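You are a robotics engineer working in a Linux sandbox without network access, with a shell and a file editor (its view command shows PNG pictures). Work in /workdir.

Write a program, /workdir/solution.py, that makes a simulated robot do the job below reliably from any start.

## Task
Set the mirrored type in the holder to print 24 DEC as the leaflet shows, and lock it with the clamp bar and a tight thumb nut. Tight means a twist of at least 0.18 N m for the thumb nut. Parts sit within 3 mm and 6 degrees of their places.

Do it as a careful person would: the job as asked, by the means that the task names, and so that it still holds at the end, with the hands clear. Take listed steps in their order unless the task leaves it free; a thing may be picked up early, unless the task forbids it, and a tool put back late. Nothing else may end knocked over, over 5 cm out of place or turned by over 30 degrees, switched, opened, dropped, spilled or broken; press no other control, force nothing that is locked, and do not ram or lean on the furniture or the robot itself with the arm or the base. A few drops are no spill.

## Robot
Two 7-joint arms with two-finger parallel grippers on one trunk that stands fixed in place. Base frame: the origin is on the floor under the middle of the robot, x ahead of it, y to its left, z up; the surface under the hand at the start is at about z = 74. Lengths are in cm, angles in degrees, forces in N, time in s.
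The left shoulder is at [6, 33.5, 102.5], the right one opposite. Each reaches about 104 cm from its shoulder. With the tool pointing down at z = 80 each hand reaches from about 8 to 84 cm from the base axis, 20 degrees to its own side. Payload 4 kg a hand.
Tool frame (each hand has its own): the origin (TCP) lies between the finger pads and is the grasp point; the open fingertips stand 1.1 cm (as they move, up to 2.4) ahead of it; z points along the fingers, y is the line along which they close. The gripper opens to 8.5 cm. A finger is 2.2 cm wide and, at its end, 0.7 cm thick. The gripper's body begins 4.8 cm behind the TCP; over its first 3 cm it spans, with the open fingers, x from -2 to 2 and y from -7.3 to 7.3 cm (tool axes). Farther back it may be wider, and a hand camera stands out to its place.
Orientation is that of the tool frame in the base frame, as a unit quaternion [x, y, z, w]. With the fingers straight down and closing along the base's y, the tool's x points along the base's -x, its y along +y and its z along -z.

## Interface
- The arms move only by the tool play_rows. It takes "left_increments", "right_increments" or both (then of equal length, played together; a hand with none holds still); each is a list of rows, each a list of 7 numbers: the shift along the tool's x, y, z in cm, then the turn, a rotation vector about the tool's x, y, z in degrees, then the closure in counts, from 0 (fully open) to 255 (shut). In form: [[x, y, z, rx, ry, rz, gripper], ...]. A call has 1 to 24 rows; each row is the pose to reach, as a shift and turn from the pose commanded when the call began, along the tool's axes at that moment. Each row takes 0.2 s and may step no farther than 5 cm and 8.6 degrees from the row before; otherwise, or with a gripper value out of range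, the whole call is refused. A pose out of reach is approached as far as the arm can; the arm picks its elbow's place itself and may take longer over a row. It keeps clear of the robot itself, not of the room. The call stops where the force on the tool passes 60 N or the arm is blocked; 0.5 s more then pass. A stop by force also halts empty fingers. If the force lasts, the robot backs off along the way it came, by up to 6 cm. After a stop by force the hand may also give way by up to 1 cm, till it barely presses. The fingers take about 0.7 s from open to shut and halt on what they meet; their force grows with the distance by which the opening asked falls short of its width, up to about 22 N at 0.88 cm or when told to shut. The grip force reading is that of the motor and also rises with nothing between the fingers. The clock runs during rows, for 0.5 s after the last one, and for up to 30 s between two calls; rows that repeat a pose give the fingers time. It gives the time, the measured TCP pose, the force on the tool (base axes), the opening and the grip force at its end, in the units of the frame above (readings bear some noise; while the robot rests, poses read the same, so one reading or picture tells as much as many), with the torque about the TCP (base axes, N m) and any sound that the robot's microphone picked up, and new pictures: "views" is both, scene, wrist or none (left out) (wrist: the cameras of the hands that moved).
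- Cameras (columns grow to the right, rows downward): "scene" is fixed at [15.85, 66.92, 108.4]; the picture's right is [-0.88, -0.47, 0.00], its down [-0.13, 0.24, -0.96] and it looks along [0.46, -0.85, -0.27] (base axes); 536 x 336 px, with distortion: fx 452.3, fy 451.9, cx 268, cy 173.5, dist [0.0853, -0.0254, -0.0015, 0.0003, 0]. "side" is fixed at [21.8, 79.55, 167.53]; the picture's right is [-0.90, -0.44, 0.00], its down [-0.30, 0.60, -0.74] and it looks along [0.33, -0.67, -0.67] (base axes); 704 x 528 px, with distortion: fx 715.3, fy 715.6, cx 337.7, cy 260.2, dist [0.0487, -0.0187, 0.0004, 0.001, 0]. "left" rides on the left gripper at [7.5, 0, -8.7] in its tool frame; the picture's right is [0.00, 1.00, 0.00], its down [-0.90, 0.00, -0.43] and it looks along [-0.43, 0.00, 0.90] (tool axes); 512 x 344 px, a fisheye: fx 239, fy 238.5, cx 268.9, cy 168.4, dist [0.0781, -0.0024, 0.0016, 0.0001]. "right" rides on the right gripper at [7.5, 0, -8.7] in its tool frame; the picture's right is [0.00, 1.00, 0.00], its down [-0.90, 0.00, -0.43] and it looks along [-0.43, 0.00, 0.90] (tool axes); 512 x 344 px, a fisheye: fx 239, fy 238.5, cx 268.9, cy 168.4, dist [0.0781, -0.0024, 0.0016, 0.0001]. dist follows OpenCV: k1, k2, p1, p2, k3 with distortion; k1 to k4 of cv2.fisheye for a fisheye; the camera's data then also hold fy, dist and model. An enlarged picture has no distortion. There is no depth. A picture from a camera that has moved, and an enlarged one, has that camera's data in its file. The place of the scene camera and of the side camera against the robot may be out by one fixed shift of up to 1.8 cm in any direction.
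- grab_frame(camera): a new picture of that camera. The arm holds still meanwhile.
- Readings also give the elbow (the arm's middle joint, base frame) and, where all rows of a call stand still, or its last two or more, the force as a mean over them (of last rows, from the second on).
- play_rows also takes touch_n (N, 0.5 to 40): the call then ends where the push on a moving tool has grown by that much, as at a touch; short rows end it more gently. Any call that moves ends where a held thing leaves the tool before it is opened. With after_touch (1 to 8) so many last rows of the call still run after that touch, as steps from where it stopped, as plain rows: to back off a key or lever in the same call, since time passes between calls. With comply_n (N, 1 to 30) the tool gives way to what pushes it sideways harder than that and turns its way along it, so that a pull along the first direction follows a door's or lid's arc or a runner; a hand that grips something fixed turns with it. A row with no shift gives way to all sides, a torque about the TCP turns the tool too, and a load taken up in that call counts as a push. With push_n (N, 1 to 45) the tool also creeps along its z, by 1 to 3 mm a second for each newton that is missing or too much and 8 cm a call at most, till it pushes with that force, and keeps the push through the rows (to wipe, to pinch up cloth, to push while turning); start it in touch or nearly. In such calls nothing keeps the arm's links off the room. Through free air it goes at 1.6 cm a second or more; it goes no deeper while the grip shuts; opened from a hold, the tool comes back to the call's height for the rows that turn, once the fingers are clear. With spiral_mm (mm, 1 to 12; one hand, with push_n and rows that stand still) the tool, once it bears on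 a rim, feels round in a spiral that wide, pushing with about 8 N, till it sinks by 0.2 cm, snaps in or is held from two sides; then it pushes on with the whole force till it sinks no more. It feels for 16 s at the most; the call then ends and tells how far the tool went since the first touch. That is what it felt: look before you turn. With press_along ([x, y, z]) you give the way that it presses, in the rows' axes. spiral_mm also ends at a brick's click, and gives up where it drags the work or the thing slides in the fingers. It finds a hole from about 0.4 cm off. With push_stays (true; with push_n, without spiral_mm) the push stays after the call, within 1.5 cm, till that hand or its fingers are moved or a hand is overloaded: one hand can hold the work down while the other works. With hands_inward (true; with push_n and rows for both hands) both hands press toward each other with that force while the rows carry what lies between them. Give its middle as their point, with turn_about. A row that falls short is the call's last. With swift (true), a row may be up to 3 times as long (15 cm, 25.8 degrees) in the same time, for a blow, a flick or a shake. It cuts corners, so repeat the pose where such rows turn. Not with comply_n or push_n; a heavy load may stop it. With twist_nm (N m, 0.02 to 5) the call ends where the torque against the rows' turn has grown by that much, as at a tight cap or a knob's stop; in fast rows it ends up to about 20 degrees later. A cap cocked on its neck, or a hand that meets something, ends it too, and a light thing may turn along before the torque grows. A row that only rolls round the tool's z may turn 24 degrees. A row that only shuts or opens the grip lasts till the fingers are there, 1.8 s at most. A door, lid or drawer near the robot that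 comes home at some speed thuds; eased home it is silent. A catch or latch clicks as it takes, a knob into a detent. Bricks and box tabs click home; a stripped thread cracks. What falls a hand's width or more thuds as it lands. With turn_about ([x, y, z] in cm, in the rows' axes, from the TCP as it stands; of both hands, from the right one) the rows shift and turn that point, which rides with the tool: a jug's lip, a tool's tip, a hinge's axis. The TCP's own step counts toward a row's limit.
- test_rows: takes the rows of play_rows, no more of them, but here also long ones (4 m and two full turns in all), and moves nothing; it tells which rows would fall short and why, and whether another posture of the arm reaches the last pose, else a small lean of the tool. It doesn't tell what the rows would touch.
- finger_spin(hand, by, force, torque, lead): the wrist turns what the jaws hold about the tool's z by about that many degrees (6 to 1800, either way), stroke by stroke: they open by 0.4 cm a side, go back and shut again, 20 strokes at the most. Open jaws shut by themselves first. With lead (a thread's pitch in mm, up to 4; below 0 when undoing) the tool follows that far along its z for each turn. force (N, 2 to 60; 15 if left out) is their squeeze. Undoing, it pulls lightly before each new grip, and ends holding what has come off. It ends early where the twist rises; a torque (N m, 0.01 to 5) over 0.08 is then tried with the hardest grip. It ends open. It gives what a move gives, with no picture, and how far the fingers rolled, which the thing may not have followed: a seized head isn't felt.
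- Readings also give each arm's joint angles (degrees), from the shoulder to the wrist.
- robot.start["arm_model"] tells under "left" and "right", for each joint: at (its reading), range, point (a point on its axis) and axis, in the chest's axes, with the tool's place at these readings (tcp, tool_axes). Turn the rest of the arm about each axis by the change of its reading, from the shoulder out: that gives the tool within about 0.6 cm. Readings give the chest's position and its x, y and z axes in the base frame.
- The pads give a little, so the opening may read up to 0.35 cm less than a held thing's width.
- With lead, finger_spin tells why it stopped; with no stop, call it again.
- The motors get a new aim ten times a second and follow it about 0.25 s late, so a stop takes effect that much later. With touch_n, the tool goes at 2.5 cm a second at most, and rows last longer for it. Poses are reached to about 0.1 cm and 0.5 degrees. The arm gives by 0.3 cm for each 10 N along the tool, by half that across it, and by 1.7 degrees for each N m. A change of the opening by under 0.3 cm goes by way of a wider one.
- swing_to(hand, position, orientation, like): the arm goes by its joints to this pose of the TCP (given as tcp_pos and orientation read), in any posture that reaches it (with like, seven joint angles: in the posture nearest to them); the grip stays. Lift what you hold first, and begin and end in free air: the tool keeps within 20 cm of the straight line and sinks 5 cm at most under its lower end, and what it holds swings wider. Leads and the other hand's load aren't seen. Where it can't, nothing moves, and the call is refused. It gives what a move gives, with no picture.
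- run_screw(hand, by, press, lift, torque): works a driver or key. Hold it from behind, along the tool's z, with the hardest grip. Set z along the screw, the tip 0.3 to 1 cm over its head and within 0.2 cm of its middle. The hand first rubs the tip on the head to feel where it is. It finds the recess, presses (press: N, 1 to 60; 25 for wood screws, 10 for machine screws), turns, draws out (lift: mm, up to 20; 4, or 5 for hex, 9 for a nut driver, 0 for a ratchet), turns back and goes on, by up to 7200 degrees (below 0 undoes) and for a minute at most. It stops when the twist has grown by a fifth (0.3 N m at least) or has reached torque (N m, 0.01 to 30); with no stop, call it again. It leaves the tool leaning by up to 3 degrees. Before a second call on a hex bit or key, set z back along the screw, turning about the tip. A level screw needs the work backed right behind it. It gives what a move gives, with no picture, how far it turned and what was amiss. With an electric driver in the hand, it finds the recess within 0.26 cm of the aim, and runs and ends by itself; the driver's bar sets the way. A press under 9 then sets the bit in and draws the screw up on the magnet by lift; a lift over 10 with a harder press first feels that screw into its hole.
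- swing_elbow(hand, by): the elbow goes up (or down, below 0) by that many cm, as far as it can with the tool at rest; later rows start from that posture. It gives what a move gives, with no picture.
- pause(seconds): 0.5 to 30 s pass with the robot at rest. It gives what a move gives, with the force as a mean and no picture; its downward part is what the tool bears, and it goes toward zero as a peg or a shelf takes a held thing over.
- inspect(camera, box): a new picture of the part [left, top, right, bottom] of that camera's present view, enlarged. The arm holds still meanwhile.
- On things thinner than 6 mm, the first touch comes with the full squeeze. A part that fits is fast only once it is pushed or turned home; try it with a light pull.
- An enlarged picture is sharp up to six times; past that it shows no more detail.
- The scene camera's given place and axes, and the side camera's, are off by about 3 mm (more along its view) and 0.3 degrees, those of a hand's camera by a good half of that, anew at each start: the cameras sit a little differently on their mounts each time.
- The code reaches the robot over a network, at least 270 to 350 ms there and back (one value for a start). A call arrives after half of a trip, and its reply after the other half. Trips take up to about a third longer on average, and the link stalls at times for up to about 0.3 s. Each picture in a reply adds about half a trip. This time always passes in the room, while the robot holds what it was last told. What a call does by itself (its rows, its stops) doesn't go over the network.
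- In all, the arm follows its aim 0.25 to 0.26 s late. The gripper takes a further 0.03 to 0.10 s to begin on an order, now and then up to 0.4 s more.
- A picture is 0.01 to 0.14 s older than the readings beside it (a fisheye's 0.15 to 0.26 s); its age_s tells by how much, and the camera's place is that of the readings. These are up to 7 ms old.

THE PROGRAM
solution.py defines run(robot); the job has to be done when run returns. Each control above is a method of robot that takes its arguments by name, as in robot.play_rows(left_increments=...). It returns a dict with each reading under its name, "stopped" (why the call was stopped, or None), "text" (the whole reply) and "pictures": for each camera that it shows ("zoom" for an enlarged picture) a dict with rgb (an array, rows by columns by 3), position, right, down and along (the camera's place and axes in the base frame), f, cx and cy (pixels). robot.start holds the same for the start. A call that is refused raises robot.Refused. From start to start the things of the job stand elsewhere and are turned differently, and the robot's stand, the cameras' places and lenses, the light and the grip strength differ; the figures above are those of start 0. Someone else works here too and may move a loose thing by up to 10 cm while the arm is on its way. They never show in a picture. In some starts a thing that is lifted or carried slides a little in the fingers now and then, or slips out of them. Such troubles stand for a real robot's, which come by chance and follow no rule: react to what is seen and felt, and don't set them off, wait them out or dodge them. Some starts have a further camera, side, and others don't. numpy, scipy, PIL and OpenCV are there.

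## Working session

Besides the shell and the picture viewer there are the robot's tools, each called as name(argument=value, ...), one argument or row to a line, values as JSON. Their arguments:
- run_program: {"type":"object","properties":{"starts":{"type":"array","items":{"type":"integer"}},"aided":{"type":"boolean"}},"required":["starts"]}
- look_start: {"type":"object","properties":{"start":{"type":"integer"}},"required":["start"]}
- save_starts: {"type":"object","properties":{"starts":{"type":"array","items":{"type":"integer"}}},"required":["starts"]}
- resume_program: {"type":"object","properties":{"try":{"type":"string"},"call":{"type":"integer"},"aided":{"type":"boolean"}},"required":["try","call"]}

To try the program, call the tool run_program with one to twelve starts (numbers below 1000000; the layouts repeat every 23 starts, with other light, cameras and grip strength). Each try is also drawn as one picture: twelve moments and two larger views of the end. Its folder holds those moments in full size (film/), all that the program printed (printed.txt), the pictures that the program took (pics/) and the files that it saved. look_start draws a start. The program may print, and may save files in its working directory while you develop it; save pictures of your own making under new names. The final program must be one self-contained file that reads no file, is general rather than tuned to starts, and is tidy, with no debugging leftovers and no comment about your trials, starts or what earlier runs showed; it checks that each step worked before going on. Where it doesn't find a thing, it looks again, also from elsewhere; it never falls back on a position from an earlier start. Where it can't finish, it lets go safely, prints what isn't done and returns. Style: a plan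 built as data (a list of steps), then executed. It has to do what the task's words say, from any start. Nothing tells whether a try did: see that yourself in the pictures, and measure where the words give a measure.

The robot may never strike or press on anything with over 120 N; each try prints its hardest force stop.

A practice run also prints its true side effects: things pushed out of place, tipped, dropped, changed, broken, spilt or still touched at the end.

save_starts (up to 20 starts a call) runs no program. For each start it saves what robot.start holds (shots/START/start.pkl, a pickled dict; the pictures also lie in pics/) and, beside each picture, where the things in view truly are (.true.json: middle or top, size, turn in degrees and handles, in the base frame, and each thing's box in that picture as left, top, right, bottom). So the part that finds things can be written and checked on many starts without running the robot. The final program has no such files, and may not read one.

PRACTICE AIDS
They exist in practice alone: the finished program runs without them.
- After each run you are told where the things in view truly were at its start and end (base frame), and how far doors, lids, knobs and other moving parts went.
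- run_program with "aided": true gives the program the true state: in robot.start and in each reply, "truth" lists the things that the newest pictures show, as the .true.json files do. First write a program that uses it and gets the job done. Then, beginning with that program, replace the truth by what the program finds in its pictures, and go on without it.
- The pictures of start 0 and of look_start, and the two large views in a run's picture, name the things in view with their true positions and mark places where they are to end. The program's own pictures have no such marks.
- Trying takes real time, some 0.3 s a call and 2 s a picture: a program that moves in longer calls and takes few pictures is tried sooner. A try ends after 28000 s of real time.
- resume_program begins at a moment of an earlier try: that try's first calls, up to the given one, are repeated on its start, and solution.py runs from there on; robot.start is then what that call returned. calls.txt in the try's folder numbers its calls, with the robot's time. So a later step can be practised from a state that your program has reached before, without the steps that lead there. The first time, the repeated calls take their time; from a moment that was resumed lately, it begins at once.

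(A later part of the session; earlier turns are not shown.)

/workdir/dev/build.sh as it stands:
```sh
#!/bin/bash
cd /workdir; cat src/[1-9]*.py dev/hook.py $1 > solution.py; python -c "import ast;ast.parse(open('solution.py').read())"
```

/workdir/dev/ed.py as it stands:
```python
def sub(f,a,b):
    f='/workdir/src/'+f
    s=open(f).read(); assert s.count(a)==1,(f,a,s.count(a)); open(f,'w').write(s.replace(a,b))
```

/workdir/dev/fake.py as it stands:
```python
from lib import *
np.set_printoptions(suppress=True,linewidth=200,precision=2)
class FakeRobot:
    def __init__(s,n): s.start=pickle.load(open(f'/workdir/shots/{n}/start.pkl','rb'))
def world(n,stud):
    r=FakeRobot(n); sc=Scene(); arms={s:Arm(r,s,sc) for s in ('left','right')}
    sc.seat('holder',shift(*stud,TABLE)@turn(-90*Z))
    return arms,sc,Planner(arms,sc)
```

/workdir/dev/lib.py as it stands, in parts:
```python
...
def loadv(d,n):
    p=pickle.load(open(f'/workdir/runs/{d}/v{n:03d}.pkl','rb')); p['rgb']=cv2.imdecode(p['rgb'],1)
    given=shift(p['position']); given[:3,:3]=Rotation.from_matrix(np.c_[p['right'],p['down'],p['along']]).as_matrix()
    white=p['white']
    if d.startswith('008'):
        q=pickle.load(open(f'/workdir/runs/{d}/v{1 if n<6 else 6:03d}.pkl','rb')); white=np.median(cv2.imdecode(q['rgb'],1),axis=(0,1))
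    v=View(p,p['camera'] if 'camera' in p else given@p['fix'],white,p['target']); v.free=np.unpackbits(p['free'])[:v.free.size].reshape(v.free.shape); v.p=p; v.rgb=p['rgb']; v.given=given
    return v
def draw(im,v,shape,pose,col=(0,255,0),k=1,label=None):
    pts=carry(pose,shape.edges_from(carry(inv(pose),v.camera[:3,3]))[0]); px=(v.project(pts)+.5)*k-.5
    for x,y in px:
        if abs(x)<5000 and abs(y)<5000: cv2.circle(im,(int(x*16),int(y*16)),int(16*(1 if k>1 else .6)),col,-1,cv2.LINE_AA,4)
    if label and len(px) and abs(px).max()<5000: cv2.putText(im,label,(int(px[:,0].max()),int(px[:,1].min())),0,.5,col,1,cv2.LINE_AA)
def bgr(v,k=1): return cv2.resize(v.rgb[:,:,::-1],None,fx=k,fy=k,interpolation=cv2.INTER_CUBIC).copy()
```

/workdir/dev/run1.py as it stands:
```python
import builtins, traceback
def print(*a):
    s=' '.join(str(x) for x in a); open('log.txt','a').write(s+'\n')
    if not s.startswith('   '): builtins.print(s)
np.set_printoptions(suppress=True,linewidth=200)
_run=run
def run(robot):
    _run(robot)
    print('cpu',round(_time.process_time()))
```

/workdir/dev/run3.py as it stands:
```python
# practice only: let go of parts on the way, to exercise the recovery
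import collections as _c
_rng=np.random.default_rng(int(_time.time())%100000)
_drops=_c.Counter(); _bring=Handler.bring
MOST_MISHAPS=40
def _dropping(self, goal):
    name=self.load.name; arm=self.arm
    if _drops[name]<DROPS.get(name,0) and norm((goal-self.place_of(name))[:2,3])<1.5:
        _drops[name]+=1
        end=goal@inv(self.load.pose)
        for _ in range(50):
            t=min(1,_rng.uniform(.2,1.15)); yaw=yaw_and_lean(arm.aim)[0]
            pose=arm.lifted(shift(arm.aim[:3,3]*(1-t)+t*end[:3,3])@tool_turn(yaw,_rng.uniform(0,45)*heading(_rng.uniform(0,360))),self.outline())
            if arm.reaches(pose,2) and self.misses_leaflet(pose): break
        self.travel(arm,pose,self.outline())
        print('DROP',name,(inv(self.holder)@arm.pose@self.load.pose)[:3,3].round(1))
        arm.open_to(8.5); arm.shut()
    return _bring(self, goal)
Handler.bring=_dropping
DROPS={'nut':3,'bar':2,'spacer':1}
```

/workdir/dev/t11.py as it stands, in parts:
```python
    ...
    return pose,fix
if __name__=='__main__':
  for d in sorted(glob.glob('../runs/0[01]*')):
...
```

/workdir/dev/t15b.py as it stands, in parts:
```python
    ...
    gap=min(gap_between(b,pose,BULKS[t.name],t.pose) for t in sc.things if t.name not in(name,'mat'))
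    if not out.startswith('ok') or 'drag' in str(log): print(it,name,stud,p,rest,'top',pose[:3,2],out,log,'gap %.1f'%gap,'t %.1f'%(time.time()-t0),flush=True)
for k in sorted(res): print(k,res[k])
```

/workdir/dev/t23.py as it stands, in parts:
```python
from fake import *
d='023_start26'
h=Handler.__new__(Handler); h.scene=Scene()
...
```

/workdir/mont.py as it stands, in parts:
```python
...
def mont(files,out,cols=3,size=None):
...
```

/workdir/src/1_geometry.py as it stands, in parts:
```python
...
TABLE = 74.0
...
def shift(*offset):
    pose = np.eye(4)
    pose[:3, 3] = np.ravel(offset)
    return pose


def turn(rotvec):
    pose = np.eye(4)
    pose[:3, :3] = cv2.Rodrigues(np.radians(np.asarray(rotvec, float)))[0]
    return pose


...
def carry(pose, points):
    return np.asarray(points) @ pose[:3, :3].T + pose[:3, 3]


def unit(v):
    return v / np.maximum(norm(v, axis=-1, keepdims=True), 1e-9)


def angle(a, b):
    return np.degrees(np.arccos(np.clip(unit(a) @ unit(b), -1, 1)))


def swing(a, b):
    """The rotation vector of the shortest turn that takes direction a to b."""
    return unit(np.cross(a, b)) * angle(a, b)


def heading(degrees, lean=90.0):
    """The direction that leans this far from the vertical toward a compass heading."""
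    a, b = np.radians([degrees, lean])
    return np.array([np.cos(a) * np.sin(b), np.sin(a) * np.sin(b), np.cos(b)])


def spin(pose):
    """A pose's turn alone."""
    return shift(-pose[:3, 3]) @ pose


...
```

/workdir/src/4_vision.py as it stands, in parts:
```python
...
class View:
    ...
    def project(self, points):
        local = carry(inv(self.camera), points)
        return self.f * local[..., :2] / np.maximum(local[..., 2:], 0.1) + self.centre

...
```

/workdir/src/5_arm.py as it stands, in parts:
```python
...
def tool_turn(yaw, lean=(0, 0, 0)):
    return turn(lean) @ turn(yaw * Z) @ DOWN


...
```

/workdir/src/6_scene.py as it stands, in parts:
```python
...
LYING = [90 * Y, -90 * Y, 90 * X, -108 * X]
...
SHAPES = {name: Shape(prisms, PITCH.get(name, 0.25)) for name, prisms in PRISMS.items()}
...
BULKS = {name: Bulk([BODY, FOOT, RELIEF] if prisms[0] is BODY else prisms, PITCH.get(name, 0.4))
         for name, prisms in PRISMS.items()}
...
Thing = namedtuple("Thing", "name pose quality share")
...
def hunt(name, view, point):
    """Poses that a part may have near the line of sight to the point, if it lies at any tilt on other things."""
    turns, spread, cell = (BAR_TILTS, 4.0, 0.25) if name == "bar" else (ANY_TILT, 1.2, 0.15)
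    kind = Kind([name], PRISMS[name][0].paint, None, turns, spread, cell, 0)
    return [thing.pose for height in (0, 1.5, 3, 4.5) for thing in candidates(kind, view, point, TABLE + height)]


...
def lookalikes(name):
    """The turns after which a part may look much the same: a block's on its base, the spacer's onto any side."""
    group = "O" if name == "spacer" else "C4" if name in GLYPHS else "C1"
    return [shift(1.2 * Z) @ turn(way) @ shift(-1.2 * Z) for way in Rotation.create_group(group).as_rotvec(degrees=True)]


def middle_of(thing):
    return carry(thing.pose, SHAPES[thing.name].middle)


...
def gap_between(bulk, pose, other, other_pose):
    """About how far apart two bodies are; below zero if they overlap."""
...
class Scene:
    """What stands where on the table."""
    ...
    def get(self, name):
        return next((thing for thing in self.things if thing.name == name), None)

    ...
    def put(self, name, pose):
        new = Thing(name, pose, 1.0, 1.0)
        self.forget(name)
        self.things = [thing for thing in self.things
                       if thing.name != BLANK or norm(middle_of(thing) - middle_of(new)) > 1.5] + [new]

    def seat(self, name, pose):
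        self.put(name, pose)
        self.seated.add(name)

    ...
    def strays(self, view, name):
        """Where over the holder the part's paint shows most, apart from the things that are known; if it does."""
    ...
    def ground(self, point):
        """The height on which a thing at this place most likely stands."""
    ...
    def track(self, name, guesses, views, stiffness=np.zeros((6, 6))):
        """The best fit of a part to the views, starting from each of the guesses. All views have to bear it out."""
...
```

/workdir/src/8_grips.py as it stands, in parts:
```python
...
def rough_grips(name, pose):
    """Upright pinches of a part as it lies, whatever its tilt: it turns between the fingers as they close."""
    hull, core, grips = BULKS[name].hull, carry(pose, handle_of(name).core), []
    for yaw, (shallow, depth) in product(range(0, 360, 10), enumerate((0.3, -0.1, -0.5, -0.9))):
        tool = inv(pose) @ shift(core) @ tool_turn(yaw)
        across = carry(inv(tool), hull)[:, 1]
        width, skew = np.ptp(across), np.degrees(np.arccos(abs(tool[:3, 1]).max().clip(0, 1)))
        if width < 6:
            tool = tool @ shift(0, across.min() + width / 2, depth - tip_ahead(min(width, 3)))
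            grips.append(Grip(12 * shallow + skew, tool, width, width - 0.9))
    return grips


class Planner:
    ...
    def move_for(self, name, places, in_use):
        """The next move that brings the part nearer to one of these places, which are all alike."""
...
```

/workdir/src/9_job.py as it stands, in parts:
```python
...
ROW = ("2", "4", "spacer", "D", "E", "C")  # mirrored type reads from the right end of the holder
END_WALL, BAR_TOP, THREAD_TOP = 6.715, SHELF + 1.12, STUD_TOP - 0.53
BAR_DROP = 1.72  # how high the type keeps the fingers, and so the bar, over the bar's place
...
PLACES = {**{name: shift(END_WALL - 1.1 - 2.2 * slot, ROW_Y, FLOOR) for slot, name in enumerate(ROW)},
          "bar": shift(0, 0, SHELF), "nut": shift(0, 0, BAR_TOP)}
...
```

```bash
cd /workdir && grep -v -e glyph -e settle runs/023_start23/log.txt | cut -c1-200 | sed -n 1,140p
```

```text
   seen 2 leaflet [86.  -2.2 87.7] [ 49. -49. -79.] 0.89 0.96
   seen 3 holder [59.8  2.4 76.5] 0.91 1.0
   holder [61.69  2.48 74.  ] [ -0.    -0.   -90.04] fix [-0.    0.05  0.18] [ 0.15 -0.03  0.05] 0.8
   seen 9 mat [58.1 27.4 74.2] 0.74 0.21
   seen 10 C [68.2 12.4 75.5] 0.9 1.0
   seen 11 nut [74.7  5.8 75.5] 0.62 1.0
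   seen 12 E [50.8  2.2 75.5] 0.88 1.0
   seen 13 2 [ 61.4 -14.2  75.5] 0.82 1.0
   seen 14 bar [ 74.1 -17.4  74.5] 0.89 0.69
   seen 15 unread block [ 42.5 -14.7  75.4] 0.74 0.96
   seen 16 unread block [ 55.3 -16.8  75.7] 0.6 0.99
   seen 17 mat [58.1 27.5 74.1] 0.89 1.0
   seen 18 N [55.4 33.5 76.1] 0.83 1.0
   seen 19 D [47.2 17.6 75.5] 0.79 1.0
   seen 20 unread block [55.4 21.5 76. ] 0.78 0.9
   seen 22 A [55.4 21.5 76.1] 0.82 1.0
   seen 24 bar [ 74.  -16.6  74.5] 0.6 0.5
   seen 25 spacer [ 51.2 -11.5  75.2] 0.6 1.0
   holder [61.72  2.46 74.  ] [ -0.    -0.   -90.15] fix [0.07 0.18 0.21] [-0.01  0.03 -0.13] 0.72
   seen 32 mat [ 58.1 -22.5  74.2] 0.77 0.47
   seen 33 5 [ 55.2 -16.6  75.5] 0.77 1.0
   seen 34 bar [ 74.1 -17.4  74.6] 0.85 0.8
   seen 35 spacer [ 51.8 -11.6  75.6] 0.77 1.0
   seen 36 spacer [61.3 -6.9 75.5] 0.5 1.0
   seen 37 spacer [58.2 -6.9 75.2] 0.48 1.0
   seen 38 mat [ 58.1 -22.6  74.2] 0.87 0.96
   seen 39 6 [ 61.9 -25.5  76.1] 0.89 1.0
   seen 40 bar [ 74.1 -17.5  74.6] 0.79 1.0
   seen 41 unread block [ 84.3 -22.7  75.6] 0.37 1.0
   seen 43 4 [ 42.4 -14.7  75.5] 0.86 1.0
   seen 45 spacer [57.1 -7.1 75.7] 0.5 1.0
   measure 2 46 [ 61.51 -13.7   76.12] moved [0.08 0.45 0.59] [-1.  3.  1.] q 0.87 1.0
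   pick 2 right final tool [0.   0.   3.69] lean 0 cost 0 open 4.4 yaw 80 [  60.   54. -120.]
   shut 2.37 arm error [-0.03 -0.01 -0.  ] [-0.16 -0.16 -0.08]
Could not set the 2 in the holder: 2 slipped out of the fingers.
   seen 50 unread block [59.3 -0.9 77.6] 0.5 1.0
   seen 51 spacer [58.  -6.8 75.3] 0.52 1.0
   seen 52 spacer [61.9 -6.7 75.6] 0.52 1.0
   seen 54 unread block [59.3 -0.9 77.6] 0.5 1.0
   seen 55 spacer [58.  -6.8 75.3] 0.52 1.0
   seen 56 spacer [62.  -6.7 75.6] 0.54 1.0
   seen 57 unread block [59.6 -0.6 77.8] 0.48 1.0
   drag 2 [-6.6 -2.4  0. ] None [-0.09  0.09 -1.04] [-0.3 -0.6  0.4]
Could not set the 2 in the holder: 2 had no room for the fingers.
   seen 59 unread block [59.3 -0.8 77.6] 0.5 1.0
   seen 61 unread block [59.3 -0.8 77.6] 0.51 1.0
   seen 62 spacer [58.7 -5.4 75.9] 0.54 1.0
   seen 63 unread block [59.6 -0.6 77.8] 0.46 1.0
   drag 2 [-6.6 -2.4  0. ] None [ 0.04  0.05 -0.91] [-0.8 -0.4  0.7]
Could not set the 2 in the holder: 2 had no room for the fingers.
   seen 65 unread block [59.3 -0.8 77.6] 0.56 1.0
   seen 67 unread block [59.3 -0.8 77.7] 0.56 1.0
   seen 68 spacer [58.3 -6.  75.6] 0.57 1.0
   seen 69 unread block [59.5 -0.6 77.8] 0.48 1.0
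   drag 2 [-6.6 -2.4  0. ] None [-0.03  0.15 -0.91] [-0.4 -0.4  0.2]
Could not set the 2 in the holder: 2 had no room for the fingers.
   seen 71 unread block [59.3 -0.8 77.6] 0.55 1.0
   seen 73 unread block [59.3 -0.8 77.6] 0.54 1.0
   seen 74 spacer [58.3 -6.  75.6] 0.58 1.0
   seen 75 unread block [59.5 -0.6 77.8] 0.45 1.0
   seen 75 unread block [59.1 -1.3 77. ] 0.41 1.0
   seen 77 unread block [59.3 -0.8 77.6] 0.66 1.0
   seen 78 unread block [59.6 -0.6 77.8] 0.46 1.0
   drag 2 [-6.6 -2.4  0. ] None [ 0.05  0.13 -0.99] [ 0.   0.3 -0.1]
Could not set the 2 in the holder: 2 had no room for the fingers.
   seen 80 unread block [59.3 -0.8 77.6] 0.51 1.0
   seen 81 spacer [58.3 -6.  75.6] 0.57 1.0
   seen 83 unread block [59.3 -0.8 77.6] 0.55 1.0
   seen 84 unread block [59.6 -0.6 77.8] 0.45 1.0
   drag 2 [-6.6 -2.4  0. ] None [-0.    0.15 -1.03] [-1.8 -0.5  0.3]
Could not set the 2 in the holder: 2 had no room for the fingers.
   seen 86 unread block [59.3 -0.8 77.6] 0.55 1.0
   seen 87 spacer [58.3 -6.  75.6] 0.59 1.0
   seen 89 unread block [59.3 -0.8 77.6] 0.56 1.0
   seen 90 spacer [58.3 -6.  75.6] 0.58 1.0
   seen 91 spacer [61.5 -6.2 75.3] 0.45 1.0
   seen 92 unread block [59.8 -0.1 78.8] 0.42 1.0
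   seen 92 unread block [59.1 -1.3 77. ] 0.4 1.0
   seen 94 unread block [59.3 -0.8 77.6] 0.65 1.0
   seen 95 unread block [59.6 -0.6 77.8] 0.46 1.0
   drag 2 [-6.6 -2.4  0. ] None [ 0.01  0.08 -0.97] [ 0.6  0.  -0.1]
Could not set the 2 in the holder: 2 had no room for the fingers.
Not done: set the 2 in the holder; set the 4 in the holder; set the spacer in the holder; set the D in the holder; set the E in the holder; set the C in the holder; lay on the clamp bar; tighten the t
cpu 175
```

```bash
cd /workdir && grep -v -e glyph -e settle runs/023_start33/log.txt | cut -c1-200 | sed -n 1,120p
```

```text
   seen 2 leaflet [87.  -3.3 87.8] [ 48. -50. -82.] 0.89 0.94
   seen 3 holder [59.8  2.4 76.6] 0.9 1.0
   holder [61.67  2.49 74.  ] [ -0.    -0.   -89.98] fix [ 0.15 -0.02  0.47] [ 0.17  0.05 -0.22] 0.77
   seen 9 mat [58.  27.4 74.2] 0.73 0.2
   seen 10 D [73.4 15.8 75.5] 0.82 1.0
   seen 11 nut [ 67.1 -14.6  75.4] 0.8 1.0
   seen 12 bar [70.9  3.7 74.6] 0.96 1.0
   seen 13 unread block [45.3 -1.5 75.4] 0.8 1.0
   seen 14 unread block [ 55.2 -17.   75.7] 0.57 1.0
   seen 15 mat [58.  27.4 74.2] 0.89 1.0
   seen 16 E [77.8 36.7 75.5] 0.83 1.0
   seen 17 N [55.4 33.4 76.1] 0.82 1.0
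   seen 18 C [69.7 29.  75.5] 0.88 1.0
   seen 19 unread block [55.4 21.5 76. ] 0.77 0.96
   seen 21 A [55.3 21.5 76.1] 0.83 1.0
   seen 23 4 [45.3 -1.5 75.5] 0.87 1.0
   holder [61.64  2.46 74.  ] [  0.   -0.  -89.9] fix [ 0.04  0.1  -0.03] [-0.11  0.09 -0.01] 0.77
   seen 30 mat [ 58.  -22.6  74.2] 0.81 0.47
   seen 31 5 [ 55.1 -16.7  75.5] 0.77 1.0
   seen 32 mat [ 58.  -22.7  74.2] 0.85 0.96
   seen 33 2 [ 67.7 -28.6  75.5] 0.83 1.0
   seen 34 6 [ 61.9 -25.5  76.1] 0.9 1.0
   seen 35 unread block [ 84.8 -23.6  75.6] 0.43 1.0
   seen 36 spacer [ 50.3 -18.3  75.4] 0.8 1.0
   measure 2 39 [ 67.75 -28.61  75.5 ] moved [0.01 0.02 0.  ] [-0. -0. -0.] q 0.9 1.0
   pick 2 right final tool [0.   0.   3.69] lean 0 cost 0 open 4.4 yaw 169 [ 62.  58. -16.]
   shut 2.39 arm error [ 0.08 -0.02  0.07] [ 0.2  -0.22 -0.05]
   firm/loose 0.84 0.88
   in hand 42 [ 0.01  0.   -0.  ] [ 0.   0.2 -0. ] q 0.84 0.88 w 2.39
   feed [ 5.26 -3.18  5.  ] left [-0.02  0.13  0.04] F [ 0.4 -0.7 -1.4] None
   firm/loose 0.86 0.9
   in hand 43 [ 0.01  0.   -0.  ] [0.  0.2 0. ] q 0.86 0.87 w 2.39
   feed [ 5.26 -3.18  2.9 ] left [-0.1   0.04  0.15] F [0.5 0.6 0.2] None
   feed [ 5.26 -3.18  1.3 ] left [-0.06 -0.04  0.32] F [ 0.3 -0.2  0.8] stopped in row 14 (right hand)
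   feed [ 5.26 -3.18  1.3 ] left [-0.06  0.06  0.3 ] F [-0.  -1.2  4.4] None
   feed [ 5.82 -3.13  1.64] left [-0.26  0.03 -0.01] F [-0.1  0.   2.5] stopped in row 7 (right hand):
   feed [ 5.82 -3.13  1.64] left [-0.26  0.   -0.01] F [-0.4 -0.1  2.8] stopped in row 3 (right hand):
   seat 2 44 [-0.01  0.03 -0.04] [0.  0.3 0.2] miss 0.05 q 0.86 1.0
   measure 4 46 [45.24 -1.44 75.42] moved [-0.04  0.02 -0.09] [ 0.  0. -0.] q 0.0 1.0
   seen 50 4 [53.2 -0.4 75.5] 0.86 1.0
   measure 4 51 [53.2  -0.34 75.48] moved [ 0.04  0.03 -0.01] [-0.  0.  0.] q 0.9 1.0
   pick 4 right final tool [-0.25  0.    3.69] lean 0 cost 2 open 4.4 yaw -31 [ 58.  51. 114.]
   shut 2.41 arm error [-0.   -0.08 -0.04] [-0.03 -0.11  0.37]
   firm/loose 0.92 0.92
   in hand 54 [0. 0. 0.] [ 0.   0.1 -0. ] q 0.92 0.89 w 2.41
   feed [ 3.06 -3.18  5.  ] left [ 0.16  0.13 -0.01] F [-1.9  0.3 -0.6] None
   firm/loose 0.91 0.94
   in hand 55 [0. 0. 0.] [ 0.   0.1 -0. ] q 0.91 0.89 w 2.41
   feed [ 3.06 -3.18  2.9 ] left [-0.07 -0.06 -0.11] F [-0.4 -0.2  0. ] None
   feed [ 3.06 -3.18  1.3 ] left [0.09 0.08 0.29] F [ 1.  -1.1  2.9] None
   feed [ 3.61 -3.09  1.63] left [-0.26  0.01 -0.03] F [-1.6 -0.9 -0.3] stopped in row 7 (right hand):
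   feed [ 3.61 -3.09  1.63] left [-0.26  0.01 -0.03] F [-0.9 -0.6  2.2] stopped in row 2 (right hand):
   seat 4 56 [-0.01  0.09 -0.  ] [ 0.1  0.3 -0. ] miss 0.09 q 0.89 1.0
   measure spacer 58 [ 50.52 -18.38  75.72] moved [ 0.21 -0.13  0.28] [ 0.  0. -1.] q 0.85 1.0
   pick spacer right final tool [-0.25  0.    3.69] lean 0 cost 2 open 4.4 yaw 172 [ 47.  38. -25.]
   shut 2.42 arm error [ 0.07  0.03 -0.09] [ 0.08 -0.06 -0.22]
DROP spacer [ 4.3 -3.1  6.7]
Could not set the spacer in the holder: spacer slipped out of the fingers.
   seen 62 spacer [58.1 -3.5 76.7] 0.58 1.0
   seat 2 63 [-0.04  0.04  0.01] [ 0.3  0.  -0.1] miss 0.04 q 0.1 1.0
   seat 4 63 [-0.07  0.07  0.  ] [ 0.2  0.1 -0. ] miss 0.07 q 0.04 1.0
   seen 66 4 [58.8 -0.9 77.1] 0.44 1.0
   seen 67 spacer [58.1 -3.6 76.7] 0.57 1.0
   seen 68 spacer [58.1 -3.6 76.7] 0.58 1.0
   seen 70 4 [58.8 -0.9 77.1] 0.45 1.0
   seen 71 spacer [59.4 -3.1 77.8] 0.65 1.0
   seen 73 4 [58.9 -0.9 77.1] 0.39 1.0
   seen 74 unread block [59.2 -1.5 76.9] 0.22 1.0
   seen 75 spacer [57.7 -3.  77.1] 0.56 1.0
   seen 76 spacer [58.  -6.4 75.5] 0.41 1.0
   seen 77 spacer [61.7 -6.8 75.3] 0.47 1.0
   seen 81 A [58.3 -0.7 78.4] 0.22 1.0
   seen 82 spacer [59.4 -2.4 77.8] 0.54 1.0
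   seen 84 unread block [59.2 -0.1 76.9] 0.0 0.0
   seen 88 4 [58.3  0.2 78.4] 0.33 1.0
   seen 89 unread block [58.4  0.1 77.4] 0.5 1.0
   seen 90 unread block [58.3 -1.6 77.7] 0.25 1.0
   seen 90 unread block [56.9 -1.3 77.4] 0.48 1.0
   seen 92 4 [58.8 -0.9 77.1] 0.51 0.94
   seen 93 unread block [58.8 -2.1 77.1] 0.37 0.81
   seen 94 unread block [59.  -1.2 78.2] 0.44 0.9
   seen 95 spacer [58.2 -2.4 76.7] 0.69 0.41
   seen 99 unread block [60.5 -3.3 77.5] 0.34 1.0
   seen 99 spacer [57.9 -5.6 75.1] 0.57 1.0
   seen 101 unread block [59.2 -2.7 77.4] 0.88 0.27
   seen 102 spacer [61.6 -7.5 75.9] 0.53 0.94
   seen 103 spacer [61.6 -7.5 75.9] 0.52 1.0
   seen 105 spacer [ 66.5 -19.8  75.1] 0.46 1.0
   seen 108 spacer [56.3 -7.9 75.1] 0.28 1.0
   seen 110 unread block [59.  -3.1 77.2] 0.31 1.0
   seen 111 spacer [61.8 -7.  75.6] 0.48 1.0
   seen 112 spacer [58.2 -7.  75.3] 0.47 1.0
   seen 114 unread block [ 84.6 -23.6  75.6] 0.43 1.0
   seen 117 spacer [56.8 -7.2 75.5] 0.48 1.0
Could not set the spacer in the holder: spacer is not to be seen.
   seen 123 A [55.3 21.5 76.1] 0.79 1.0
   seat 4 124 [-0.06  0.06 -0.04] [ 0.3  0.2 -0.3] miss 0.07 q 0.08 1.0
   seen 128 unread block [58.8 -0.8 77. ] 0.54 1.0
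   seen 129 4 [58.8 -0.9 77.1] 0.42 1.0
   seen 129 unread block [59.1 -1.5 77.8] 0.21 1.0
   seen 131 unread block [59.3 -0.  76.9] 0.0 0.0
   seen 135 4 [58.2 -0.1 78. ] 0.46 0.99
   seen 137 spacer [57.7 -3.  77.1] 0.54 1.0
   seen 138 spacer [61.7 -6.8 75.3] 0.4 1.0
   seen 139 spacer [58.6 -5.7 75.9] 0.43 1.0
   seen 143 unread block [58.3 -2.3 77.3] 0.34 1.0
   seen 144 spacer [60.1 -2.5 77.7] 0.62 1.0
   seen 145 spacer [56.9 -6.7 75.6] 0.49 1.0
   seen 146 spacer [59.2 -5.8 76.1] 0.65 1.0
   seen 148 unread block [58.9 -2.9 77.1] 0.32 1.0
   seen 149 unread block [59.3 -2.7 76.9] 0.5 1.0
   seen 150 spacer [58.4 -8.  75.9] 0.51 1.0
   seen 151 spacer [61.  -7.8 76.2] 0.53 1.0
   seen 153 unread block [ 87.3 -20.1  75.6] 0.37 1.0
   seen 156 spacer [59.7 -1.2 77.8] 0.5 1.0
   seen 157 spacer [56.4 -8.1 75.1] 0.3 1.0
   seen 160 unread block [59.1 -1.7 77.8] 0.26 1.0
   seen 161 spacer [57.8 -3.7 77.2] 0.59 1.0
   seen 170 4 [59.1 -3.  77.5] 0.14 0.96
   seen 171 unread block [59.3 -3.  77.8] 0.57 0.95
```

```bash
cd /workdir/dev && cat > t26.py <<'E'
from fake import *
# wedged block
d='023_start23'
def base(stud=(61.7,2.47)):
    sc=Scene(); sc.seat('holder',shift(*stud,TABLE)@turn(-90*Z)); return sc
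ims=[]
for name,d,ns,seated in (('2','023_start23',(50,57,59,92),()),('2','023_start23',(77,78),()),('spacer','023_start33',(61,63,64),('2','4')),('spacer','023_start33',(63,64,69),('2','4'))):
    sc=base()
    for n in seated: sc.seat(n,sc.get('holder').pose@PLACES[n])
    views=[loadv(d,n) for n in ns]
    t0=time.time(); guesses=[]
    for v,n in zip(views,ns):
        st=sc.strays(v,name); print(n,round(v.scale,1),'stray',st)
        for p in st: guesses+=hunt(name,v,p)
    t1=time.time()
    f=sc.track(name,guesses,views); print(name,len(guesses),middle_of(f),f.pose[2,:3],f.quality,f.share,'t',t1-t0,time.time()-t1)
    for v in views:
        im=bgr(v,1); draw(im,v,SHAPES[name],f.pose); 
        c=v.project(middle_of(f)).astype(int); r=int(4*v.scale)
        ims.append(im[max(c[1]-r,0):c[1]+r,max(c[0]-r,0):c[0]+r])
mont(ims,'../tmp/a.png',4,400)
E
python t26.py
```

```text
50 47.8 stray [array([59.33, -0.72, 77.  ])]
57 32.7 stray [array([59.27, -1.49, 77.  ])]
59 49.2 stray [array([59.3 , -0.86, 77.  ])]
92 32.6 stray [array([59.31, -1.51, 77.  ])]
2 80 [59.56 -0.74 77.37] [ 0.77  0.64 -0.03] 0.7413908549445657 1.0 t 30.382460832595825 7.429135322570801
77 47.9 stray [array([59.39, -0.93, 77.  ])]
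78 32.7 stray [array([59.3 , -1.62, 77.  ])]
2 40 [59.55 -0.74 77.4 ] [ 0.76  0.65 -0.  ] 0.8092195748496719 1.0 t 13.741363763809204 1.8656940460205078
61 11.8 stray [array([58.26, -3.1 , 77.  ])]
63 53.3 stray [array([58.38,  0.66, 77.  ])]
64 48.4 stray [array([58.13, -2.45, 77.  ])]
spacer 60 [58.25 -2.47 79.76] [-0.  0.  1.] 0.7884842437758989 0.9761904761904762 t 16.844581127166748 3.9003090858459473
63 53.3 stray [array([58.38,  0.66, 77.  ])]
64 48.4 stray [array([58.13, -2.45, 77.  ])]
69 10.1 stray [array([59.94, -3.36, 77.  ])]
spacer 60 [58.22 -2.79 79.48] [ 0.   -1.    0.02] 0.7031922231070226 1.0 t 17.863184452056885 3.737520933151245
```

View /workdir/tmp/a.png

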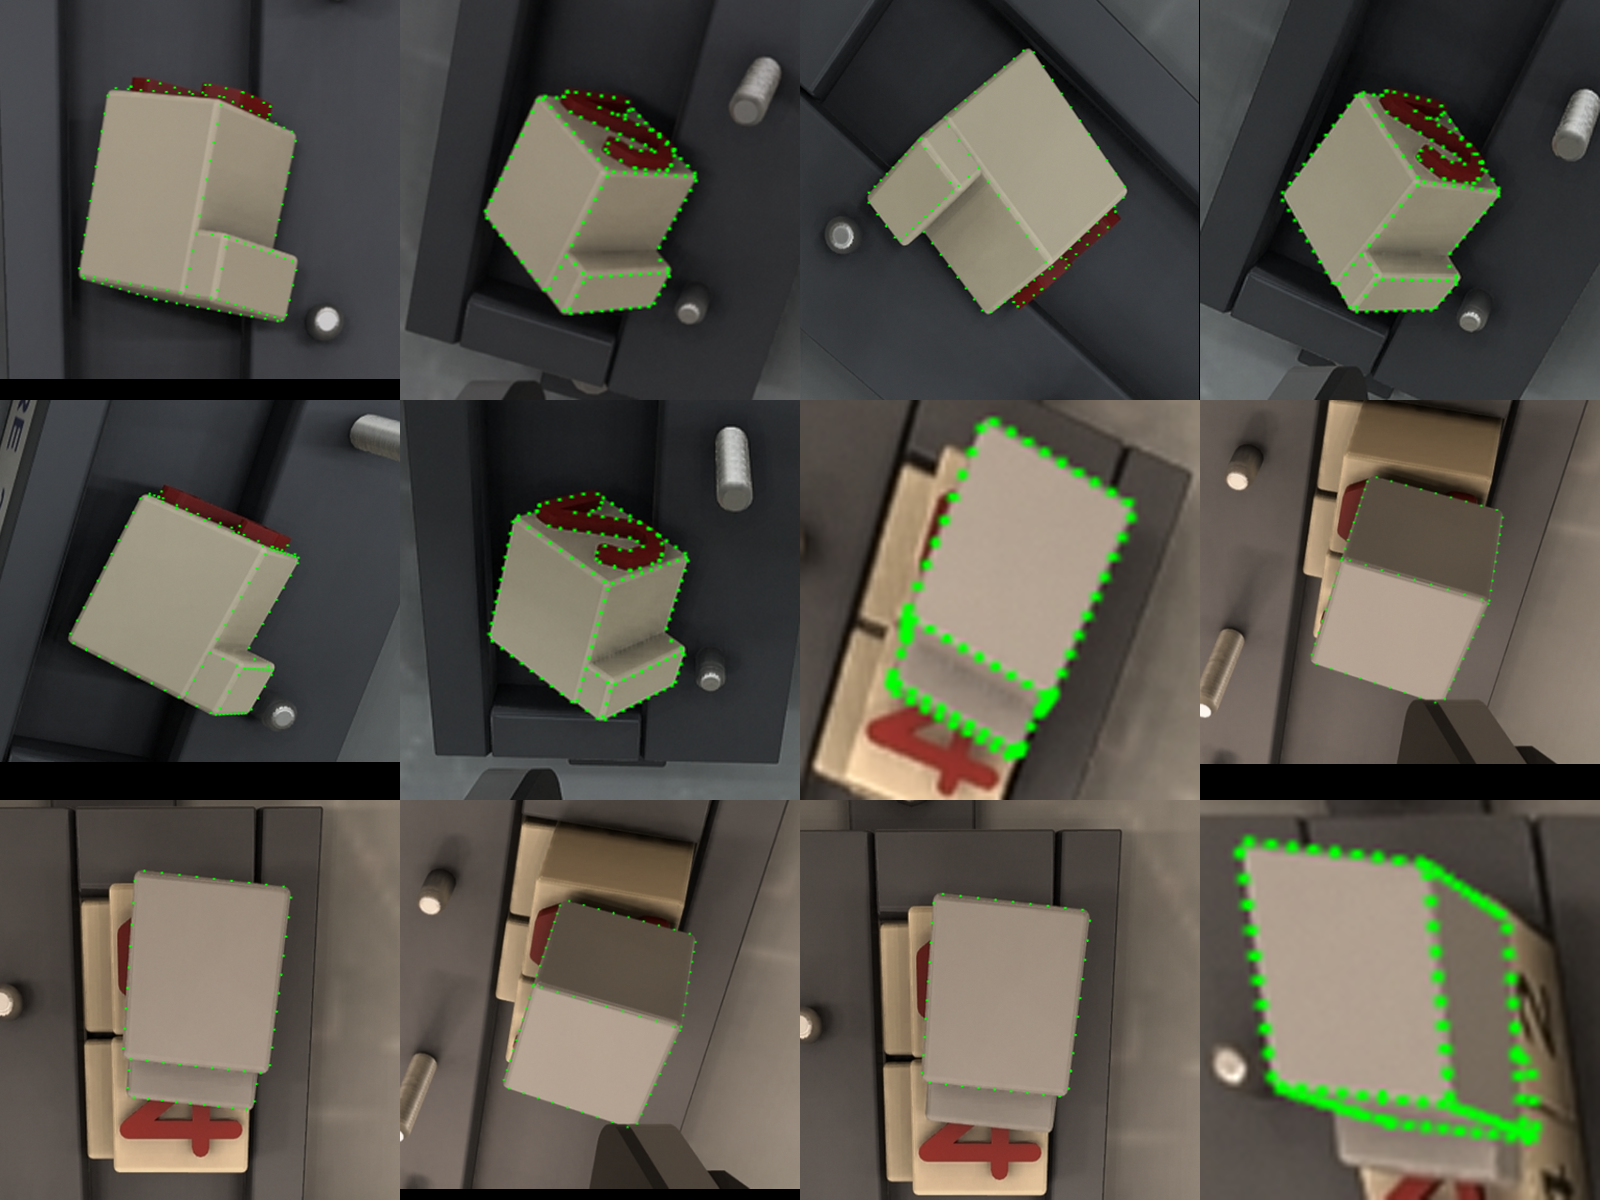

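```bash
cd /workdir/dev && cat > t27.py <<'E'
from fake import *
import collections
def chain(arms,sc,pl,name,places,side='right'):
    log=[]; out='loop'
    for r in range(6):
        try: m=pl.move_for(name,places,side)
        except Mishap as e: out='none%d'%r; break
        side=m.side; tool=sc.get(name).pose@m.symmetry@m.grip.tool
        log.append(('drag' if not m.opening else 'rough' if m.grip.slack!=0.45 else 'g',side[0],round(angle(tool[:3,2],-Z)),round(angle(m.grip.tool[:3,2],-Z)),round(m.grip.cost)))
        if m.final: out='ok%d'%r; break
        goal=m.goal
        if m.opening:
            # let it settle on the nearest face
            b=BULKS[name]; faces={'bar':[Z,-Z,Y,-Y],'nut':[Z,-Z]}.get(name,[Z,-Z,X,-X,Y,heading(270,108)])
            up=goal[2,:3]
            if name=='nut': faces=faces+[unit(up*[1,1,0])]
            f=max(faces,key=lambda f:f@up)
            R=turn(swing(goal[:3,:3]@f,Z))@spin(goal); mid=carry(goal,b.middle)
            goal=shift(mid*[1,1,0]-carry(R,b.middle)*[1,1,0]+(TABLE+.01-carry(R,b.hull)[:,2].min())*Z)@R
            if name=='bar' and goal[2,2]<-.5: goal=goal@shift(0,0,1.08)@turn(180*X)
        sc.put(name,goal)
    return out,log
if __name__=='__main__':
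  if sys.argv[1]=='cases':
    for name,d,ns,seated,stud in (('2','023_start23',(77,78),(),(61.7,2.47)),('spacer','023_start33',(61,63,64),('2','4'),(61.66,2.47)),('spacer','023_start26',(66,68),('2','4'),(66.7,2.5))):
        arms,sc,pl=world(0,stud); H=sc.get('holder').pose
        for n in seated: sc.seat(n,H@PLACES[n])
        views=[loadv(d,n) for n in ns]
        g=[p for v in views[:1] for pt in (sc.strays(v,name) if '26' not in d else [v.target]) for p in hunt(name,v,pt)]
        f=sc.track(name,g,views); f=sc.track(name,[f.pose@a for a in lookalikes(name)],views); sc.put(name,f.pose)
        t0=time.time(); print(name,middle_of(f),f.pose[2,:3],f.quality,chain(arms,sc,pl,name,[H@PLACES[name]]),time.time()-t0)
  else:
    rng=np.random.default_rng(int(sys.argv[2])); which=sys.argv[1].split(',')
    STUDS=[(61.7,2.5),(61.7,12.5),(66.7,7.5),(66.7,-2.5),(71.7,-7.5),(71.7,7.5)]
    res=collections.Counter()
    for it in range(int(sys.argv[3])):
        stud=STUDS[rng.integers(len(STUDS))]; name=which[it%len(which)]
        arms,sc,pl=world(0,stud); H=sc.get('holder').pose
        order=[*ROW,'bar','nut']
        for n in order[:order.index(name)]: sc.seat(n,H@PLACES[n])
        sx,sy=stud
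        for dy in (-25,25): sc.things.append(Thing('mat',shift(sx-3.7,sy+dy,TABLE)@turn(-90*Z),1,1))
        for n,dx,dy in (('N',-6.4,31),('A',-6.4,19),('5',-6.4,-19),('6',0.2,-28)): sc.put(n,shift(sx+dx,sy+dy,TABLE+.6)@turn(-87*Z))
        sc.put('leaflet',shift(sx+20,sy-2,TABLE)@turn(-90*Z)@turn(63*X))
        rests={'bar':[0*Z,0*Z,90*X],'nut':[0*Z,90*Y,66*Y,180*X]}.get(name,[0*Z,*LYING,180*X])
        if len(sys.argv)>4: rests=[0*Z]
        k=rng.integers(len(rests)); rest=rests[k]
        for _ in range(1000):
            p=np.r_[rng.uniform(42,min(sx+12,80)),np.clip(sy+rng.uniform(-32,32),-45,45),0]
            R=turn(rng.uniform(0,360)*Z)@turn(rest); b=BULKS[name]
            g=sc.ground(p); g=TABLE+.6 if g>TABLE+.3 else TABLE
            pose=shift(p-carry(R,b.middle)*[1,1,0]+(g+.02-carry(R,b.hull)[:,2].min())*Z)@R
            if min(gap_between(b,pose,BULKS[t.name],t.pose) for t in sc.things)>0.005: break
        sc.put(name,pose)
        places={'bar':[H@PLACES['bar']@shift(0,0,BAR_DROP)],'nut':[H@shift(0,0,THREAD_TOP)@turn(d*Z) for d in range(0,360,30)]}.get(name,[H@PLACES[name]])
        t0=time.time(); out,log=chain(arms,sc,pl,name,places)
        res[name,tuple(np.array(rest).tolist()),out]+=1
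        gap=min(gap_between(b,pose,BULKS[t.name],t.pose) for t in sc.things if t.name not in(name,'mat'))
        if not out.startswith('ok') or 'drag' in str(log) or 'rough' in str(log): print(it,name,stud,p,rest,'top',pose[:3,2],out,log,'gap %.1f'%gap,'t %.1f'%(time.time()-t0),flush=True)
    for k in sorted(res): print(k,res[k])
E
export OMP_NUM_THREADS=1 OPENBLAS_NUM_THREADS=1; (python t27.py cases; python t27.py 2,spacer,D,C,bar,nut 1 120 up) > ../tmp/o1.txt 2>&1 & timeout 500 python t27.py 2,spacer,C,bar,nut 2 100 > ../tmp/o2.txt 2>&1; wait; cat ../tmp/o1.txt; echo; cat ../tmp/o2.txt
```

```text
2 [59.56 -0.76 77.38] [ 0.76  0.65 -0.02] 0.8080169136669763 ('ok2', [('rough', 'r', 0, 91, 2), ('g', 'r', 32, 58, 14), ('g', 'r', 0, 0, 0)]) 9.858946323394775
spacer [58.25 -2.47 79.76] [-0.  0.  1.] 0.7887857654801449 ('ok0', [('g', 'r', 0, 0, 2)]) 1.574730396270752
spacer [47.07 -0.02 75.21] [ 0.01 -0.92 -0.39] 0.8652486435902272 ('ok1', [('g', 'r', 38, 75, 0), ('g', 'r', 0, 0, 2)]) 5.663543701171875
('2', (0.0, 0.0, 0.0), 'ok0') 19
('2', (0.0, 0.0, 0.0), 'ok1') 1
('C', (0.0, 0.0, 0.0), 'ok0') 18
('C', (0.0, 0.0, 0.0), 'ok1') 2
('D', (0.0, 0.0, 0.0), 'ok0') 20
('bar', (0.0, 0.0, 0.0), 'ok0') 17
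('bar', (0.0, 0.0, 0.0), 'ok1') 3
('nut', (0.0, 0.0, 0.0), 'ok0') 20
('spacer', (0.0, 0.0, 0.0), 'ok0') 18
('spacer', (0.0, 0.0, 0.0), 'ok1') 2

6 spacer (66.7, -2.5) [ 45.93 -27.81   0.  ] [-108.   -0.   -0.] top [-0.91  0.28 -0.31] ok2 [('rough', 'r', 0, 108, 3), ('g', 'r', 50, 58, 72), ('g', 'r', 0, 0, 2)] gap 11.4 t 7.5
20 2 (71.7, -7.5) [ 78.55 -35.7    0.  ] [180.   0.   0.] top [ 0. -0. -1.] ok4 [('drag', 'r', 10, 170, 0), ('rough', 'r', 0, 180, 5), ('g', 'l', 30, 150, 0), ('g', 'l', 32, 58, 0), ('g', 'r', 0, 0, 0)] gap 2.9 t 17.4
22 C (71.7, 7.5) [ 65.36 -18.99   0.  ] [180.   0.   0.] top [ 0.  0. -1.] ok3 [('rough', 'r', 0, 180, 2), ('g', 'r', 30, 150, 0), ('g', 'r', 32, 58, 0), ('g', 'l', 0, 0, 2)] gap 3.7 t 13.5
30 2 (71.7, -7.5) [64.36  0.59  0.  ] [ -0. -90.  -0.] top [0.35 0.94 0.  ] ok2 [('rough', 'r', 0, 90, 1), ('g', 'r', 32, 58, 14), ('g', 'r', 0, 0, 0)] gap 0.5 t 9.3
31 spacer (61.7, 12.5) [60.03 41.97  0.  ] [180.   0.   0.] top [-0.  0. -1.] ok3 [('rough', 'l', 0, 180, 4), ('g', 'l', 30, 150, 32), ('g', 'l', 32, 58, 0), ('g', 'l', 0, 0, 2)] gap 1.2 t 14.7
35 2 (66.7, -2.5) [69.04 21.96  0.  ] [180.   0.   0.] top [ 0. -0. -1.] ok3 [('rough', 'l', 0, 180, 0), ('g', 'l', 30, 150, 0), ('g', 'l', 32, 58, 0), ('g', 'l', 0, 0, 0)] gap 5.3 t 12.0
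43 bar (61.7, 12.5) [73.31 -3.78  0.  ] [90.  0.  0.] top [-0.58  0.81  0.  ] loop [('g', 'r', 8, 90, 0), ('g', 'r', 0, 90, 0), ('g', 'r', 0, 90, 0), ('g', 'r', 0, 90, 0), ('g', 'r', 0, 90, 0), ('g', 'r', 0, 90, 0)] gap 2.4 t 6.0
53 bar (71.7, 7.5) [55.83 17.48  0.  ] [90.  0.  0.] top [ 0.98 -0.2   0.  ] loop [('g', 'r', 0, 90, 0), ('g', 'r', 0, 90, 0), ('g', 'r', 0, 90, 0), ('g', 'r', 0, 90, 0), ('g', 'r', 0, 90, 0), ('g', 'r', 0, 90, 0)] gap 5.5 t 6.3
63 bar (66.7, 7.5) [75.68 27.77  0.  ] [90.  0.  0.] top [0.83 0.55 0.  ] loop [('g', 'l', 0, 90, 0), ('g', 'l', 0, 90, 0), ('g', 'l', 0, 90, 0), ('g', 'l', 0, 90, 0), ('g', 'l', 0, 90, 0), ('g', 'l', 0, 90, 0)] gap 5.2 t 4.8
68 bar (71.7, -7.5) [44.   -4.69  0.  ] [90.  0.  0.] top [-0.9   0.44  0.  ] loop [('g', 'r', 0, 90, 0), ('g', 'r', 0, 90, 0), ('g', 'r', 0, 90, 0), ('g', 'r', 0, 90, 0), ('g', 'r', 0, 90, 0), ('g', 'r', 0, 90, 0)] gap 8.6 t 5.1
71 spacer (71.7, 7.5) [ 75.24 -11.58   0.  ] [-108.   -0.   -0.] top [ 0.9   0.32 -0.31] loop [('drag', 'r', 20, 128, 0), ('drag', 'r', 20, 128, 0), ('drag', 'r', 10, 118, 0), ('drag', 'r', 10, 118, 0), ('drag', 'r', 10, 118, 0), ('drag', 'l', 10, 114, 0)] gap 4.8 t 63.5
73 bar (71.7, -7.5) [72.6  22.33  0.  ] [90.  0.  0.] top [-0.83 -0.56  0.  ] loop [('g', 'l', 0, 90, 0), ('g', 'l', 0, 90, 0), ('g', 'l', 0, 90, 0), ('g', 'l', 0, 90, 0), ('g', 'l', 0, 90, 0), ('g', 'l', 0, 90, 0)] gap 2.0 t 6.3
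('2', (-108.0, -0.0, -0.0), 'ok1') 2
('2', (-0.0, -90.0, -0.0), 'ok0') 1
('2', (-0.0, -90.0, -0.0), 'ok1') 2
('2', (-0.0, -90.0, -0.0), 'ok2') 3
('2', (0.0, 0.0, 0.0), 'ok0') 1
('2', (0.0, 0.0, 0.0), 'ok1') 1
('2', (0.0, 90.0, 0.0), 'ok1') 2
('2', (90.0, 0.0, 0.0), 'ok1') 2
('2', (90.0, 0.0, 0.0), 'ok2') 1
('2', (180.0, 0.0, 0.0), 'ok2') 3
('2', (180.0, 0.0, 0.0), 'ok3') 1
('2', (180.0, 0.0, 0.0), 'ok4') 1
('C', (-108.0, -0.0, -0.0), 'ok1') 5
('C', (-0.0, -90.0, -0.0), 'ok1') 3
('C', (-0.0, -90.0, -0.0), 'ok2') 1
('C', (0.0, 0.0, 0.0), 'ok0') 3
('C', (0.0, 0.0, 0.0), 'ok1') 2
('C', (0.0, 90.0, 0.0), 'ok1') 1
('C', (0.0, 90.0, 0.0), 'ok2') 1
('C', (90.0, 0.0, 0.0), 'ok1') 1
('C', (180.0, 0.0, 0.0), 'ok2') 2
('C', (180.0, 0.0, 0.0), 'ok3') 1
('bar', (0.0, 0.0, 0.0), 'ok0') 14
('bar', (0.0, 0.0, 0.0), 'ok1') 1
('bar', (90.0, 0.0, 0.0), 'loop') 5
('nut', (0.0, 0.0, 0.0), 'ok0') 9
('nut', (0.0, 66.0, 0.0), 'ok0') 2
('nut', (0.0, 66.0, 0.0), 'ok1') 3
('nut', (0.0, 90.0, 0.0), 'ok1') 2
('nut', (0.0, 90.0, 0.0), 'ok2') 2
('nut', (180.0, 0.0, 0.0), 'ok2') 2
('spacer', (-108.0, -0.0, -0.0), 'loop') 1
('spacer', (-108.0, -0.0, -0.0), 'ok1') 1
('spacer', (-108.0, -0.0, -0.0), 'ok2') 1
('spacer', (0.0, 0.0, 0.0), 'ok0') 2
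('spacer', (0.0, 90.0, 0.0), 'ok1') 3
('spacer', (0.0, 90.0, 0.0), 'ok2') 2
('spacer', (90.0, 0.0, 0.0), 'ok1') 7
('spacer', (180.0, 0.0, 0.0), 'ok2') 2
('spacer', (180.0, 0.0, 0.0), 'ok3') 1
```

```bash
cd /workdir/dev && python - <<'E'
from ed import sub
sub('8_grips.py','''    """Upright pinches of a part as it lies, whatever its tilt: it turns between the fingers as they close."""''','''    """Level pinches of a part as it lies, whatever its tilt: it turns between the fingers as they close."""''')
sub('8_grips.py','''    for yaw, (shallow, depth) in product(range(0, 360, 10), enumerate((0.3, -0.1, -0.5, -0.9))):
        tool = inv(pose) @ shift(core) @ tool_turn(yaw)
''','''    for yaw, lean, (shallow, depth) in product(range(0, 360, 10), (0, -18, 18), enumerate((0.3, -0.1, -0.5, -0.9))):
        tool = inv(pose) @ shift(core) @ tool_turn(yaw) @ turn(lean * Y)
''')
E
cd /workdir; sed -i "s/^DROPS=.*/DROPS={'nut':2,'bar':1,'4':1,'E':1}/" dev/run3.py; dev/build.sh "dev/run1.py dev/run3.py"
```

```text
(no output)
```

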